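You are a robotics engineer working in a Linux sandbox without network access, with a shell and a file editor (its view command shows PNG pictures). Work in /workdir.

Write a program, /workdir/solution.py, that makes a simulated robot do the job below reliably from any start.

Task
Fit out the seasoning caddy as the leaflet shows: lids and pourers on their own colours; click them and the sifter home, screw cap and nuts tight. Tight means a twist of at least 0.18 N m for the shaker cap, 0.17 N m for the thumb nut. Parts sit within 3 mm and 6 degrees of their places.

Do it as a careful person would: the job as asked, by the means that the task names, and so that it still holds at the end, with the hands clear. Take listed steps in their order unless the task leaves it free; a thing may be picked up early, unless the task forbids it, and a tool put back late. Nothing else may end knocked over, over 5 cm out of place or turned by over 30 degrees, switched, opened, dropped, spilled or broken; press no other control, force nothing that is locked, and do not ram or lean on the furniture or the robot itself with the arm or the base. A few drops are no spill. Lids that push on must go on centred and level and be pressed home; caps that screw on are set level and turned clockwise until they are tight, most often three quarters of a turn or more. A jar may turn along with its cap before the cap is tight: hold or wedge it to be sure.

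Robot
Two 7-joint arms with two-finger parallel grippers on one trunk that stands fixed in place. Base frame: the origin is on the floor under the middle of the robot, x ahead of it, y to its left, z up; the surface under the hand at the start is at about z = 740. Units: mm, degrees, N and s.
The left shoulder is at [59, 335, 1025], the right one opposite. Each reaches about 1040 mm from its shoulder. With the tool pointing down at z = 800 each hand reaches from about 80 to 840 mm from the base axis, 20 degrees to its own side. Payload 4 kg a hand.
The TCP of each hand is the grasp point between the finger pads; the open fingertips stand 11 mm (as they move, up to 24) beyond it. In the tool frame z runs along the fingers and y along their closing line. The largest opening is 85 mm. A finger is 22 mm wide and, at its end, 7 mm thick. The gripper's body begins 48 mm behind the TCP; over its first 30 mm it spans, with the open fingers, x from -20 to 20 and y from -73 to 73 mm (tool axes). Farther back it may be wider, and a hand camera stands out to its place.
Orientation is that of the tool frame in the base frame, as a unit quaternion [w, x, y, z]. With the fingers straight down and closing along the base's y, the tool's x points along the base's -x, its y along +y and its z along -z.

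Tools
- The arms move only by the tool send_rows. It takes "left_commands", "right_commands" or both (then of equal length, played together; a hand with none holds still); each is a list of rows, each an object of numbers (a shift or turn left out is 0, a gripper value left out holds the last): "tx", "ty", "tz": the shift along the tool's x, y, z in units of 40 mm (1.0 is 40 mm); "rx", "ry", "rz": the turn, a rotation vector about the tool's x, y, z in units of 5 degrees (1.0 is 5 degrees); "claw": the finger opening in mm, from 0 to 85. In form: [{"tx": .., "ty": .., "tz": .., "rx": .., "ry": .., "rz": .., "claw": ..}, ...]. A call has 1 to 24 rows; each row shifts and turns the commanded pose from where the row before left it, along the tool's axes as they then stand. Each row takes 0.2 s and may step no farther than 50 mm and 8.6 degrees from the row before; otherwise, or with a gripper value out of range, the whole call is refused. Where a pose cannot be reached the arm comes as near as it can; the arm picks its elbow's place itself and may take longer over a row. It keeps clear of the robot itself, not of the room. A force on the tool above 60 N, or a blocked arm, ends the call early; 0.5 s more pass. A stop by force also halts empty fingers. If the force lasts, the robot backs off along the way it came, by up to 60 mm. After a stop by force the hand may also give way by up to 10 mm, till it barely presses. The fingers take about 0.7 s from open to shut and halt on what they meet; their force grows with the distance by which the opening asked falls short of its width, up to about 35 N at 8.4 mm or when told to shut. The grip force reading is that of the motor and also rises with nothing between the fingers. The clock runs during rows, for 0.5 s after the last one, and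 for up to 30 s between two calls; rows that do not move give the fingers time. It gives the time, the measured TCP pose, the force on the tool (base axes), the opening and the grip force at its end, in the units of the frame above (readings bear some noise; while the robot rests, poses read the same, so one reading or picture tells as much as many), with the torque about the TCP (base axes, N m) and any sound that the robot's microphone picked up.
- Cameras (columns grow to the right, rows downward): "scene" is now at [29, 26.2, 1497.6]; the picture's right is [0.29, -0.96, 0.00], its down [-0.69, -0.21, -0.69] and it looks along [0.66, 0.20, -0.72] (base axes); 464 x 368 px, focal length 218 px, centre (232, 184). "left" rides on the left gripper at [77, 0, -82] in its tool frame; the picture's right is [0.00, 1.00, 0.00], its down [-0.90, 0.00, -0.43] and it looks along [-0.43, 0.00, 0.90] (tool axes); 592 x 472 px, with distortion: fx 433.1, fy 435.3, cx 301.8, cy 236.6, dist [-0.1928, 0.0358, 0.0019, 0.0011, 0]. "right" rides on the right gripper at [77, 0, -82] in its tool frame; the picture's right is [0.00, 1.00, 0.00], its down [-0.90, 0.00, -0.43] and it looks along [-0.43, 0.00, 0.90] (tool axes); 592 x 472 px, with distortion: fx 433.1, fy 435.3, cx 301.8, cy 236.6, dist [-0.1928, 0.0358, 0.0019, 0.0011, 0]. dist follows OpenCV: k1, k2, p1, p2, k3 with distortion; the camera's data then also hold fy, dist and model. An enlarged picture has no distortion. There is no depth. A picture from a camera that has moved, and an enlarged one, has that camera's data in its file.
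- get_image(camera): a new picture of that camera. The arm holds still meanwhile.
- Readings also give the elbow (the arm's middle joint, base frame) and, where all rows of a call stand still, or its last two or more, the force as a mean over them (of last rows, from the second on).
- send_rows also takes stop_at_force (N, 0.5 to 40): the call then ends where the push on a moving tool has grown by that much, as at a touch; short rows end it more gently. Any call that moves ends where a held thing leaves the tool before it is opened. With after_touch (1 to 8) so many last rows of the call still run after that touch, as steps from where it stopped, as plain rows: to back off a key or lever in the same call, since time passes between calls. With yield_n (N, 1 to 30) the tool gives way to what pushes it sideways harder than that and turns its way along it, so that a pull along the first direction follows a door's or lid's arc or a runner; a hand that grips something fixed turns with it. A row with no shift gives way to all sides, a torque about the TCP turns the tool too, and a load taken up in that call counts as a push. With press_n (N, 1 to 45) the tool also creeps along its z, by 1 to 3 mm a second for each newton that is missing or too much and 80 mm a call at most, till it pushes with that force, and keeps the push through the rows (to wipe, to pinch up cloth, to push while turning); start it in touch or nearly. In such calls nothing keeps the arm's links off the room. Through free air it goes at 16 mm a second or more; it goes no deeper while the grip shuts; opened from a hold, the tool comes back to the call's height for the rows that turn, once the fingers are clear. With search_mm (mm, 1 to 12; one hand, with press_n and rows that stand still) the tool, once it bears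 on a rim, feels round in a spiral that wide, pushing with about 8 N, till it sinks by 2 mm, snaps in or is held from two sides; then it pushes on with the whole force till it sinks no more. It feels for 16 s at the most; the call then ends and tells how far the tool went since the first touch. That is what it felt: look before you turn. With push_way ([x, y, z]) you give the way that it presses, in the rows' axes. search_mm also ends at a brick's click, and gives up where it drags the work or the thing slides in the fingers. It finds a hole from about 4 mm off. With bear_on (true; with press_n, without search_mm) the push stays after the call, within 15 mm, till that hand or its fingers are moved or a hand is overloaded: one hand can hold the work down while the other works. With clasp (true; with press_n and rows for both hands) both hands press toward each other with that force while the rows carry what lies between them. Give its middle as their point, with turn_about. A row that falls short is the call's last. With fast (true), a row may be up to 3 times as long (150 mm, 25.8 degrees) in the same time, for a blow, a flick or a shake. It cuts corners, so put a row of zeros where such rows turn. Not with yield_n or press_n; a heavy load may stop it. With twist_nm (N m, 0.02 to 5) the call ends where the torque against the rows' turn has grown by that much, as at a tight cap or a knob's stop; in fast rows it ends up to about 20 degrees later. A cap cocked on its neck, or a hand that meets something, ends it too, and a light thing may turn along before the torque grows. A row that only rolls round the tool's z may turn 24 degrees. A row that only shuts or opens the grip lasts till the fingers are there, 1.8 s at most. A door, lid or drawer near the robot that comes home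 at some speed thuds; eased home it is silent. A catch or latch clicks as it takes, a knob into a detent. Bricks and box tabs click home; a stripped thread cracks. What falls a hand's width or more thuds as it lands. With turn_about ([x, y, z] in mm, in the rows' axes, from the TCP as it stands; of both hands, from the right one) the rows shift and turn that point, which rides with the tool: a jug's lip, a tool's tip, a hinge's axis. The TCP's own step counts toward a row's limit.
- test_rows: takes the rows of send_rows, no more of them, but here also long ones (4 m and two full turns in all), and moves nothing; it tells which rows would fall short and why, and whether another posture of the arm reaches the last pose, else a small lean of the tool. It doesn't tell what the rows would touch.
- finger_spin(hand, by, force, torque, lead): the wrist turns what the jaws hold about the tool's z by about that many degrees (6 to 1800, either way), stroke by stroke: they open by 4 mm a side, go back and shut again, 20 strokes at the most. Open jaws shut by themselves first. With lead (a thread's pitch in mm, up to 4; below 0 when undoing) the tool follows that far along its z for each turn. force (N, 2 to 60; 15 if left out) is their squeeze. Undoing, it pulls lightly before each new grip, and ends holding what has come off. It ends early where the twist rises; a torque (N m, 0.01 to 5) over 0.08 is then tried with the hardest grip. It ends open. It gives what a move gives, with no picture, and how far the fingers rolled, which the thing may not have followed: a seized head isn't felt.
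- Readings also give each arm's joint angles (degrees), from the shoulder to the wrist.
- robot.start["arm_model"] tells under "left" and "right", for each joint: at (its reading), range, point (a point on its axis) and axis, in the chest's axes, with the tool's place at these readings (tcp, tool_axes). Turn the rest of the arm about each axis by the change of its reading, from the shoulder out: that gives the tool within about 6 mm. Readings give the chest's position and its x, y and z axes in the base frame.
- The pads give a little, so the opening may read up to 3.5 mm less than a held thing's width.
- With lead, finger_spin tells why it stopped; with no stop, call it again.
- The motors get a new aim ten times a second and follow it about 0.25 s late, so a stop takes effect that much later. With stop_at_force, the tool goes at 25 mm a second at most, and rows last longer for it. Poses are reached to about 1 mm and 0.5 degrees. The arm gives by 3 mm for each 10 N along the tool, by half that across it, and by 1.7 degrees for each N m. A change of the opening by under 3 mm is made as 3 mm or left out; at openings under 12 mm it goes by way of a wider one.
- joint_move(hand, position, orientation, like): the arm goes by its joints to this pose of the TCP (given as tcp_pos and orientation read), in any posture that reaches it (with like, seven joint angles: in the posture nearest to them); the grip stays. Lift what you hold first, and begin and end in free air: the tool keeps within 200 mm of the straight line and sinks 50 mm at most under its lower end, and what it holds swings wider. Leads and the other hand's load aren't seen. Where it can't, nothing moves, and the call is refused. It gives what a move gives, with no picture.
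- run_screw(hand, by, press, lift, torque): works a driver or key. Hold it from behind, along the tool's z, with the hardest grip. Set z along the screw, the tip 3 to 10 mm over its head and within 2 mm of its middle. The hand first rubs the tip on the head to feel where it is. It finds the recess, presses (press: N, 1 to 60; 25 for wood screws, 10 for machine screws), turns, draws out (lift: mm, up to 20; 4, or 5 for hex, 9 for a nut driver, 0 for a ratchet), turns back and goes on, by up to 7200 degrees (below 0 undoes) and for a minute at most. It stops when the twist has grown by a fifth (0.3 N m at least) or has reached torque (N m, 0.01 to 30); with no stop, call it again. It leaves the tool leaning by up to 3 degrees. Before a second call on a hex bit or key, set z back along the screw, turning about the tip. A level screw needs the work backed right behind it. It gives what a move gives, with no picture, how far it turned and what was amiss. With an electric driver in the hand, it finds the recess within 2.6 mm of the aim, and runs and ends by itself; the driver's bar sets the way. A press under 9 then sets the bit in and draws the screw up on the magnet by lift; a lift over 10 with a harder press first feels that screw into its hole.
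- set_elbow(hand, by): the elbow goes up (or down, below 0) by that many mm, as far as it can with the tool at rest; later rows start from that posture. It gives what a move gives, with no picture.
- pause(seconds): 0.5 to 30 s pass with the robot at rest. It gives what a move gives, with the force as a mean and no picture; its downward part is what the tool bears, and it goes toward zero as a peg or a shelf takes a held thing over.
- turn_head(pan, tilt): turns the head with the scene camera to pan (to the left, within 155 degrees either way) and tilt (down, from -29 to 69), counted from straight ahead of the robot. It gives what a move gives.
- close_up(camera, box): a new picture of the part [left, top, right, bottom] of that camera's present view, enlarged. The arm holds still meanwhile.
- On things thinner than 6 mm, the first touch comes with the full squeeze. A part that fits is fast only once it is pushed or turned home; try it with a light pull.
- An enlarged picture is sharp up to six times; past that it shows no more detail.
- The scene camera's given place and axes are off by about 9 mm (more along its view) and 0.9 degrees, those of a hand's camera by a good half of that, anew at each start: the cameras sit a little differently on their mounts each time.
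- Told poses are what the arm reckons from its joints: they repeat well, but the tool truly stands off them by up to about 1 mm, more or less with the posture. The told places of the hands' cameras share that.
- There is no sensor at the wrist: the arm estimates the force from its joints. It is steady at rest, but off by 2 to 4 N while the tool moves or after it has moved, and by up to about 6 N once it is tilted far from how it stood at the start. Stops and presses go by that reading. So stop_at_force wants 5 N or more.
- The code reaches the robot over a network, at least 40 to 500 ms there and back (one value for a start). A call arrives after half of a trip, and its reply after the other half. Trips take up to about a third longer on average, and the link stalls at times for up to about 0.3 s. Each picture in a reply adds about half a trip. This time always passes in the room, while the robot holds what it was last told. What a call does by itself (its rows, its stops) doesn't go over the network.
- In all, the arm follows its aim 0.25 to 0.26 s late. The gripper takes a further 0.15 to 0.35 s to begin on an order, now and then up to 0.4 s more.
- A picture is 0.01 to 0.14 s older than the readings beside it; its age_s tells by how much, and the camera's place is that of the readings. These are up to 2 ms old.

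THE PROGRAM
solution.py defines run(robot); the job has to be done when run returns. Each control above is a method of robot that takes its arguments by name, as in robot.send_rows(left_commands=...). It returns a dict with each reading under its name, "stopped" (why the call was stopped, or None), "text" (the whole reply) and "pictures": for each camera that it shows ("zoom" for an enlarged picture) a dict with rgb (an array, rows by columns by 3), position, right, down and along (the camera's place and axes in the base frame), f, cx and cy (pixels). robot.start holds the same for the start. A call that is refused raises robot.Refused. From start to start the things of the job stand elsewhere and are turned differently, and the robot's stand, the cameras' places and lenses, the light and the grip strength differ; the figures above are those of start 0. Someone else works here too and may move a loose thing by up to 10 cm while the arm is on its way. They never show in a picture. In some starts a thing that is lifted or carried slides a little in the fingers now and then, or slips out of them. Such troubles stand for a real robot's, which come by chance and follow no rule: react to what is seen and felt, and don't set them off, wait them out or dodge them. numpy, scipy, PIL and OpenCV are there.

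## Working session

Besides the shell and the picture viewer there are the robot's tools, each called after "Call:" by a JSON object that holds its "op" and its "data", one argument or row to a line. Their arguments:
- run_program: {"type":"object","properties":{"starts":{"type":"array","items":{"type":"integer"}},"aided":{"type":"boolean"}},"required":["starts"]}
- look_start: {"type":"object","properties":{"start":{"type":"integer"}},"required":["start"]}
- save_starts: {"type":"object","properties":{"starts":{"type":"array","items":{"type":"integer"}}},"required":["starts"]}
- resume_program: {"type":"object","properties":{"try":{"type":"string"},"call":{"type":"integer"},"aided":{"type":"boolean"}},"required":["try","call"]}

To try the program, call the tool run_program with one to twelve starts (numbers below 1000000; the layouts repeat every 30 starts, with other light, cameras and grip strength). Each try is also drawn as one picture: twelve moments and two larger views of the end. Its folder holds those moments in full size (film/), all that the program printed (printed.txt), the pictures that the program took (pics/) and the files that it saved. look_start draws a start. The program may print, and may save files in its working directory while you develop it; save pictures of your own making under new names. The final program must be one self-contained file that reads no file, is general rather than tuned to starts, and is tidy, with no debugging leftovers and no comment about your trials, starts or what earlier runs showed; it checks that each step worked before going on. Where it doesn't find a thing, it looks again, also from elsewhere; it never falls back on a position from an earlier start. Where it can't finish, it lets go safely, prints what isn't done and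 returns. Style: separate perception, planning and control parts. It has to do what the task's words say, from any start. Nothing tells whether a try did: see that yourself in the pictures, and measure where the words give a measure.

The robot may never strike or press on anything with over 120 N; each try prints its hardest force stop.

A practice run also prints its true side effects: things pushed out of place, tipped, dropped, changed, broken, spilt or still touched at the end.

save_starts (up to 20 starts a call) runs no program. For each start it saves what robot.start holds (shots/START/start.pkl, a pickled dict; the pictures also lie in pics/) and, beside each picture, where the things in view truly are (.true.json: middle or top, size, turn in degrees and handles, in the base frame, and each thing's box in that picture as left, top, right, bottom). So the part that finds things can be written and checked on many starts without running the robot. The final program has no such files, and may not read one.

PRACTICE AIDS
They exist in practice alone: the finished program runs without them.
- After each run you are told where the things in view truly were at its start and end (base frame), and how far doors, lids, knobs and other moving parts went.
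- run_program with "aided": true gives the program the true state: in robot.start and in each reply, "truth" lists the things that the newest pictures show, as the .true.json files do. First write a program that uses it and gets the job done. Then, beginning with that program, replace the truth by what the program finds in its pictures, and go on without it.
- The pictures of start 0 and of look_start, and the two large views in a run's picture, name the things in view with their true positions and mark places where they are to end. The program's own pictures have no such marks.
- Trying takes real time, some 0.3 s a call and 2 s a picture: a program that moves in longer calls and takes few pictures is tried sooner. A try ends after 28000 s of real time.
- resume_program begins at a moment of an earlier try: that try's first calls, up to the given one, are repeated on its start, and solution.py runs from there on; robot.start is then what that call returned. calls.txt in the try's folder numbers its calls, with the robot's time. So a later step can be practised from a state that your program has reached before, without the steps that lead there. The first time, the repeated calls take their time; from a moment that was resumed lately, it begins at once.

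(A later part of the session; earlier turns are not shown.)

View /workdir/tmp/a.png

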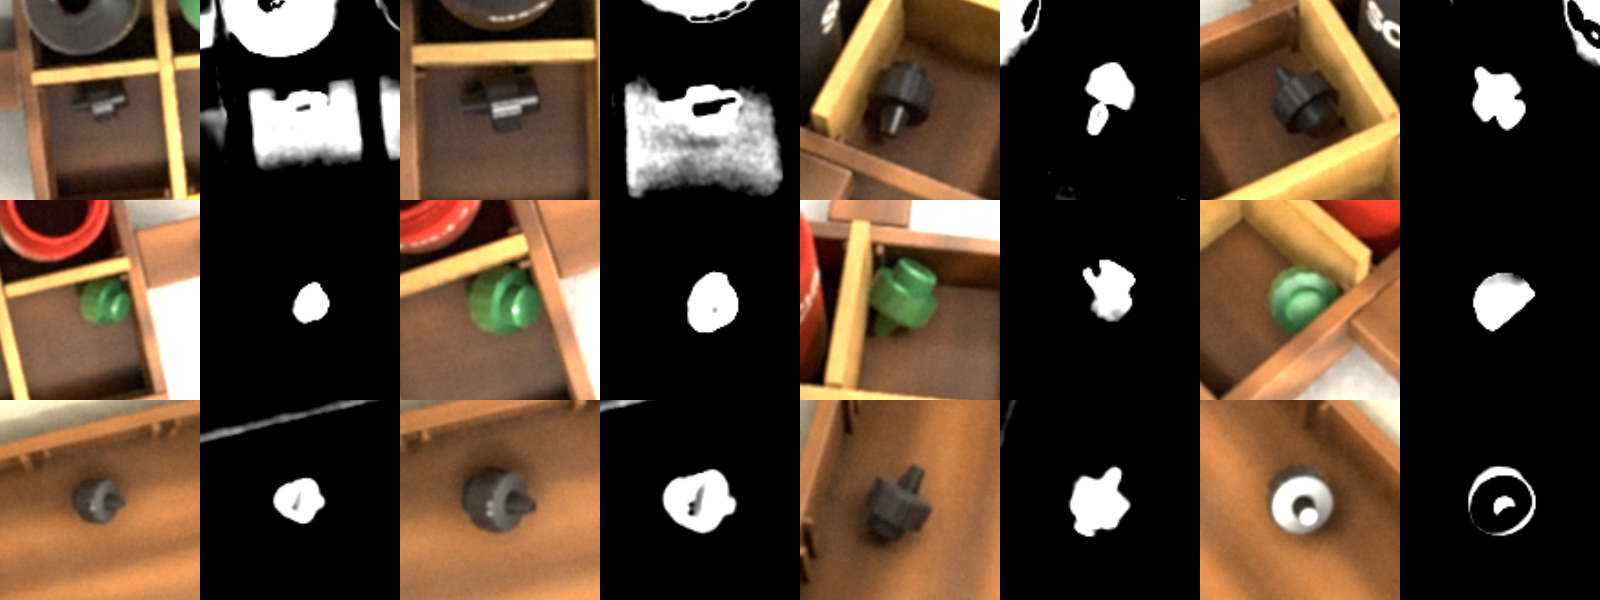

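```bash
cd /workdir; ls; wc -l src/*.py; cat src/a_geom.py src/b_models.py
```

```text
dev
old
pics
runs
shots
solution.py
src
start0
tmp
  114 src/a_geom.py
  225 src/b_models.py
  487 src/c_percept.py
  170 src/d_plan.py
  120 src/e_ctrl.py
  524 src/f_job.py
 1640 total
"""Fits out the seasoning caddy: dividers, jars, their closures, the handle and its nuts.

Sections: geometry, models of the parts, perception, planning, control, and the job itself.
Lengths are in mm, angles in degrees; a pose is a 4 x 4 matrix.
"""
import itertools
import re

import cv2
import numpy as np
from scipy.spatial import ConvexHull
from scipy.spatial.transform import Rotation

TABLE = 740.0
X, Y, Z = np.eye(3)


# ====================================================================== geometry

def rotation(vector):
    return Rotation.from_rotvec(np.asarray(vector, float), degrees=True).as_matrix()


def rotation_vector(matrix):
    return Rotation.from_matrix(matrix).as_rotvec(degrees=True)


def frame(position=(0, 0, 0), axes=np.eye(3)):
    pose = np.eye(4)
    pose[:3, :3], pose[:3, 3] = axes, position
    return pose


def offset(six):
    """The pose made of a shift and a rotation vector."""
    return frame(six[:3], rotation(six[3:]))


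def standing(position, yaw=0.0):
    return frame(position, rotation(Z * yaw))


def shifted(pose, by):
    return frame(pose[:3, 3] + by, pose[:3, :3])


def turned(pose, vector, pivot):
    """The pose after a turn about a point, both given in the base frame."""
    turn = rotation(vector)
    return frame(pivot + turn @ (pose[:3, 3] - pivot), turn @ pose[:3, :3])


def inverse(pose):
    return frame(-pose[:3, 3] @ pose[:3, :3], pose[:3, :3].T)


def apply(pose, points):
    return points @ pose[:3, :3].T + pose[:3, 3]


def unit(v):
    return v / (np.linalg.norm(v, axis=-1, keepdims=True) + 1e-12)


def heading(v):
    return float(np.degrees(np.arctan2(v[1], v[0])))


def angle_between(a, b):
    return float(np.degrees(np.arccos(np.clip(unit(a) @ unit(b), -1, 1))))


def nearest_angle(angle, to, period=360):
    return to + (angle - to + period / 2) % period - period / 2


def circle(count, start=0.0):
    a = np.radians(start) + np.arange(count) * 2 * np.pi / count
    return np.stack([np.cos(a), np.sin(a), 0 * a], 1)


def line(a, b, spacing):
    a, b = np.array(a, float), np.array(b, float)
    count = max(2, round(np.linalg.norm(b - a) / spacing))
    return a + ((np.arange(count) + 0.5) / count)[:, None] * (b - a)


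def box(xs, ys, zs):
    """An upright box as its lowest and its highest corner."""
    return np.sort(np.array([xs, ys, zs], float).T, axis=0)


def box_points(corners, spacing=4.0):
    """Points that cover the faces of a box."""
    grid = np.stack(np.meshgrid(*[np.linspace(a, b, int((b - a) / spacing) + 2) for a, b in corners.T]), -1)
    grid = grid.reshape(-1, 3)
    return grid[((grid == corners[0]) | (grid == corners[1])).any(1)]


def cut_by_boxes(boxes, points, eye, margin):
    """Which sight lines, from the points to the eye, pass through one of the boxes."""
    ray = eye - points
    ray = np.where(np.abs(ray) < 1e-9, 1e-9, ray)[:, None]
    t0, t1 = (boxes[:, 0] - margin - points[:, None]) / ray, (boxes[:, 1] + margin - points[:, None]) / ray
    enter, leave = np.minimum(t0, t1).max(2), np.maximum(t0, t1).min(2)
    return ((leave > np.maximum(enter, 0)) & (enter < 1)).any(1)


def gap_to_boxes(boxes, points):
    """The least distance from the points to the boxes; below zero where one lies inside."""
    beyond = np.maximum(boxes[:, 0] - points[:, None], points[:, None] - boxes[:, 1])
    return float((np.linalg.norm(np.maximum(beyond, 0), axis=2) + np.minimum(beyond.max(2), 0)).min(initial=99))


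# ====================================================================== models of the parts
# A model gives its visible edges (contour), tells which sight lines it cuts (hides), and holds
# points of its surface (cloud) and of the piece that has its colour (patch). Its lumps are
# sets of points whose convex hulls together make up that piece.

class Lathe:
    """A round part, given by its (radius, height) profile from the foot outward, up and back in."""

    def __init__(self, profile):
        self.profile = np.array(profile, float)
        step = unit(np.diff(self.profile, axis=0))
        normal = np.stack([step[:, 1], -step[:, 0]], 1)
        self.outward = unit(np.vstack([normal[:1], normal[:-1] + normal[1:], normal[-1:]]))
        self.radius, self.height = self.profile.max(0)
        rings = np.vstack([self.profile, *(line(a, b, 5) for a, b in zip(self.profile, self.profile[1:]))])
        self.cloud = np.vstack([circle(int(r * 1.5) + 1) * r + Z * z for r, z in rings])
        self.patch = self.cloud
        self.lumps = [np.vstack([circle(14) * r + Z * z for r, z in ends])
                      for ends in zip(self.profile, self.profile[1:]) if ends[1][1] - ends[0][1] > 2.2]

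    def contour(self, eye):
        around = circle(int(np.clip(self.radius * 3, 24, 64)), heading(eye))
        points, tangents, probes = [], [], []
        for (r, z), (dr, dz) in zip(self.profile[1:-1], self.outward[1:-1]):
            points.append(around * r + Z * z)
            tangents.append(np.cross(Z, around))
            probes.append(points[-1] + 0.3 * (around * dr + Z * dz))
        for (r0, z0), (r1, z1) in zip(self.profile, self.profile[1:]):
            if z1 - z0 < 3:
                continue
            cosine = (r0 + (r1 - r0) / (z1 - z0) * (eye[2] - z0)) / (np.hypot(*eye[:2]) + 1e-9)
            for side in (1, -1) if abs(cosine) < 1 else ():
                out = circle(1, heading(eye) + side * np.degrees(np.arccos(cosine)))[0]
                points.append(line(out * r0 + Z * z0, out * r1 + Z * z1, 3))
                tangents.append(np.tile(unit(points[-1][1] - points[-1][0]), (len(points[-1]), 1)))
                probes.append(points[-1] + 0.3 * out)
        seen = ~self.hides(np.vstack(probes), eye, 0)
        return np.vstack(points)[seen], np.vstack(tangents)[seen]

    def hides(self, points, eye, margin):
        profile = self.profile + self.outward * margin
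        (r0, z0), (dr, dz) = profile[:-1].T, np.diff(profile, axis=0).T
        ray = eye - points
        rise = np.where(np.abs(ray[:, 2:]) < 1e-3, 1e-3, ray[:, 2:])
        t0, dt = (z0 - points[:, 2:]) / rise, dz / rise
        start = points[:, None, :2] + t0[..., None] * ray[:, None, :2]
        drift = dt[..., None] * ray[:, None, :2]
        a = (drift ** 2).sum(-1) - dr ** 2 + 1e-9
        b = (start * drift).sum(-1) - r0 * dr
        root = b * b - a * ((start ** 2).sum(-1) - r0 ** 2)
        cut = False
        for sign in (1, -1):
            u = (sign * np.sqrt(np.abs(root)) - b) / a
            t = t0 + u * dt
            cut = cut | ((root > 0) & (u >= 0) & (u <= 1) & (t > 0) & (t < 1))
        return cut.any(1)


class Solid:
    """A part made of boxes and posed round pieces.

    An edge is (from, to, normal of one face, normal of the other, radius of its rounding).
    """

    def __init__(self, boxes, edges=(), rounds=(), patch=None, lumps=None, spacing=4.0):
        self.boxes, self.rounds = np.array(boxes), rounds
        rows = [np.hstack([p, unit(np.subtract(b, a)), n1, n2, bevel])
                for a, b, n1, n2, bevel in edges for p in line(a, b, spacing)]
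        self.edges = np.array(rows).reshape(-1, 13)
        self.cloud = np.vstack([box_points(b) for b in boxes] + [apply(at, r.cloud) for r, at in rounds])
        self.patch = self.cloud if patch is None else patch
        self.lumps = lumps or [box_points(b, 999) for b in boxes]

    def contour(self, eye):
        points, tangents, n1, n2, bevel = np.split(self.edges, [3, 6, 9, 12], axis=1)
        centre = points - bevel * (n1 + n2)
        a1, a2 = (((eye - centre) * n).sum(1, keepdims=True) for n in (n1, n2))
        points = centre + bevel * unit(np.where((a1 > 0) & (a2 > 0), n1 + n2, np.abs(a2) * n1 + np.abs(a1) * n2))
        facing = ((a1 > 0) | (a2 > 0))[:, 0]
        points, tangents = [points[facing]], [tangents[facing]]
        for piece, at in self.rounds:
            p, t = piece.contour(apply(inverse(at), eye))
            points.append(apply(at, p))
            tangents.append(t @ at[:3, :3].T)
        points, tangents = np.vstack(points), np.vstack(tangents)
        seen = ~self.hides(points, eye, -0.5)
        return points[seen], tangents[seen]

    def hides(self, points, eye, margin):
        cut = cut_by_boxes(self.boxes, points, eye, margin)
        for piece, at in self.rounds if margin > 0 else ():
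            back = inverse(at)
            cut |= piece.hides(apply(back, points), apply(back, eye), margin)
        return cut


SIDES = list(itertools.product((1, -1), repeat=2))
FLOOR, WALL = 6.0, 34.0                    # heights in the tray
CELL_X, CELL_Y, STUD_X = 72.0, 36.5, 150.0
DIVIDER_HEIGHT, RACK_FLOOR, GRIP_HEIGHT = 42.0, 6.0, 112.0


def tray_model():
    """x runs along the tray; the brass plate, which marks the front, lies toward -y."""
    boxes, edges = [box((-113, 113), (-78, 78), (0, FLOOR))], []
    for s in (1, -1):
        boxes += [box((-113, 113), (70 * s, 78 * s), (0, WALL)), box((105 * s, 113 * s), (-78, 78), (0, WALL)),
                  box((113 * s, 166 * s), (-16, 16), (21, WALL))]
        edges += [((166 * s, -14, WALL), (166 * s, 14, WALL), Z, X * s, 1.2),
                  ((166 * s, -14, 21), (166 * s, 14, 21), -Z, X * s, 1.2)]
    for s, t in SIDES:
        edges += [((35 * t * (s < 0), 78 * s, WALL), (113 * t, 78 * s, WALL), Z, Y * s, 0.8),
                  ((45 * t, 70 * s, WALL), (105 * t, 70 * s, WALL), Z, -Y * s, 0.8),
                  ((113 * s, 16 * t, WALL), (113 * s, 78 * t, WALL), Z, X * s, 0.8),
                  ((105 * s, 10 * t, WALL), (105 * s, 70 * t, WALL), Z, -X * s, 0.8),
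                  ((113 * s, 16 * t, WALL), (164 * s, 16 * t, WALL), Z, Y * t, 1.2),
                  ((113 * s, 16 * t, 21), (164 * s, 16 * t, 21), -Z, Y * t, 1.2),
                  ((113 * s, 78 * t, 2), (113 * s, 78 * t, 32), X * s, Y * t, 0.8),
                  ((35 * t, 78 * s, 0), (113 * t, 78 * s, 0), -Z, Y * s, 0.8),
                  ((113 * s, 16 * t, 0), (113 * s, 78 * t, 0), -Z, X * s, 0.8)]
    stud = Lathe([(0, WALL), (3, WALL), (3, 47), (2.2, 48), (0, 48)])
    return Solid(boxes, edges, [(stud, frame(X * STUD_X * s)) for s in (1, -1)],
                 patch=box_points(box((-113, 113), (-78, 78), (0, WALL))))


def divider_model(length, slots, slots_up):
    half, top = length / 2, DIVIDER_HEIGHT
    ends = [-half, *(x + 3.5 * s for x in slots for s in (-1, 1)), half]
    boxes = [box((-half, half), (-3, 3), (0, top / 2) if slots_up else (top / 2, top))]
    edges = []
    for a, b in zip(ends[::2], ends[1::2]):
        boxes.append(box((a, b), (-3, 3), (0, top)))
        for s in (1, -1):
            edges += [((a + 2, 3 * s, top), (b - 2, 3 * s, top), Z, Y * s, 0.4),
                      ((a + 2, 3 * s, 0), (b - 2, 3 * s, 0), -Z, Y * s, 0.4)]
    for x, way in zip(ends, itertools.cycle((-1, 1))):
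        low, high = (1, top - 1) if abs(x) == half else (top / 2, top - 3) if slots_up else (1, top / 2)
        edges += [((x, 3 * s, low), (x, 3 * s, high), X * way, Y * s, 0.4) for s in (1, -1)]
        if abs(x) == half:
            edges += [((x, -2, top), (x, 2, top), Z, X * way, 0.4)] * 4
    return Solid(boxes, edges, patch=box_points(box((-half, half), (-3, 3), (top - 1, top))), spacing=3.0)


def handle_model():
    grip = Lathe([(0, -45), (10, -45), (11, -44), (11, 44), (10, 45), (0, 45)])
    grip_at = frame(Z * GRIP_HEIGHT, rotation(Y * 90))
    hole = Lathe([(0, 2.9), (3.8, 3), (0, 3.1)])
    boxes, edges = [], []
    for s in (1, -1):
        boxes += [box((108.5 * s, 163 * s), (-14, 14), (0, 3)), box((102.5 * s, 120.5 * s), (-1.5, 1.5), (3, 108)),
                  box((45 * s, 108 * s), (-1.5, 1.5), (103, 121))]
        edges += [((163 * s, -14, 3), (163 * s, 14, 3), Z, X * s, 0), ((163 * s, -14, 0), (163 * s, 14, 0), -Z, X * s, 0),
                  ((108.5 * s, -14, 3), (108.5 * s, 14, 3), Z, -X * s, 0)]
    for s, t in SIDES:
        y = 1.5 * t
        edges += [((108.5 * s, 14 * t, 3), (163 * s, 14 * t, 3), Z, Y * t, 0),
                  ((108.5 * s, 14 * t, 0), (163 * s, 14 * t, 0), -Z, Y * t, 0),
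                  ((102.5 * s, y, 5), (102.5 * s, y, 90), -X * s, Y * t, 0),
                  ((120.5 * s, y, 5), (120.5 * s, y, 90), X * s, Y * t, 0),
                  ((50 * s, y, 121), (93 * s, y, 121), Z, Y * t, 0), ((50 * s, y, 103), (93 * s, y, 103), -Z, Y * t, 0)]
    rounds = [(grip, grip_at)] + [(hole, frame(X * STUD_X * s)) for s in (1, -1)]
    return Solid(boxes, edges, rounds, patch=apply(grip_at, grip.cloud), lumps=[apply(grip_at, grip.lumps[0])])


def gripper_model(opening):
    """The hand as boxes in its tool frame: body, wrist and camera first, then the fingers."""
    tip, half = fingertip(opening), opening / 2
    boxes = [box((-20, 20), (-45, 45), (-85, -48)), box((-40, 40), (-40, 40), (-150, -85)),
             box((-47, 47), (-47, 47), (-330, -150)), box((40, 102), (-25, 25), (-110, -65))]
    for s in (1, -1):
        boxes += [box((-11, 11), (half * s, (half + 9) * s), (tip - 14, tip)),
                  box((-11, 11), (half * s, (half + 15) * s), (tip - 38, tip - 14)),
                  box((-14, 14), (half * s, (half + 24) * s), (tip - 46, tip - 38)),
                  box((-20, 20), (max(half - 8, 0) * s, max(half + 32, 45) * s), (-80, tip - 46))]
    return np.array(boxes)


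def bounds(model):
    return np.array([model.cloud.min(0), model.cloud.max(0)])


def fingertip(opening):
    """How far the fingertips stand beyond the TCP."""
    return float(np.sqrt(57.5 ** 2 - (opening / 2 - 5.7) ** 2) - 33)


TRAY, HANDLE = tray_model(), handle_model()
RACK = Solid([box((45 * s, 59 * s), (-61, 61), (0, 22)) for s in (1, -1)] + [box((-45, 45), (15, 27), (0, 7))])
LONG_DIVIDER, SHORT_DIVIDER = divider_model(209, (-36, 36), True), divider_model(139, (0,), False)
POT = Lathe([(0, 0), (26.6, 0), (28, 2), (28, 64), (26, 64), (25, 62.8), (25, 4), (0, 4)])
CRUET = Lathe([(0, 0), (25.5, 0), (27, 2), (27, 62), (23.4, 71.5), (12, 80), (12, 90), (9.3, 90), (8.2, 88.8),
               (8.2, 60), (0, 60)])
SHAKER = Lathe([(0, 0), (25.5, 0), (27, 2), (27, 65), (25.5, 67), (21.5, 67), (21.5, 80), (19.6, 80), (18.8, 78.8),
                (18.8, 4), (0, 4)])
POURER = Lathe([(0, 0), (6.4, 0), (8, 1.6), (8, 8), (12.7, 8), (12.7, 19), (11.5, 20.3), (5, 20.3), (3, 30), (0, 30)])
LID = Lathe([(0, 0), (22.5, 0), (24.7, 3), (24.7, 6.7), (28, 6.7), (28, 9), (26, 11), (7, 11), (7, 15.3), (9, 15.3),
             (9, 24), (7.5, 25.5), (0, 25.5)])
SIFTER = Lathe([(0, 0), (16.3, 0), (18.6, 2.4), (18.6, 7), (21.5, 7), (21.5, 10.5), (20.5, 11.3), (0, 11.3)])
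CAP = Lathe([(0, 19), (22.5, 19), (22.5, 0), (25.7, 0), (25.7, 20.4), (24.6, 21.6), (0, 21.6)])
NUT = Lathe([(0, 12), (3.4, 12), (3.4, 0), (12.2, 0), (12.2, 14.7), (11, 16), (0, 16)])


class Thing:
    """One part on the table: its model, its colour and its last known pose."""

    def __init__(self, name, model, colour):
        self.name, self.model, self.colour, self.pose = name, model, colour, None
        self.riders, self.is_fitted = [], False
        self.base = TABLE + (RACK_FLOOR if colour == 'bamboo' else 0)

    @property
    def position(self):
        return self.pose[:3, 3]

    def move_to(self, pose):
        for rider in self.riders:
            rider.move_to(pose @ inverse(self.pose) @ rider.pose)
        self.pose = pose

    def mount(self, thing, pose):
        """Notes that a thing has been fitted at that pose and from now on rides with this one."""
        thing.pose, thing.is_fitted = pose, True
        self.riders.append(thing)
```

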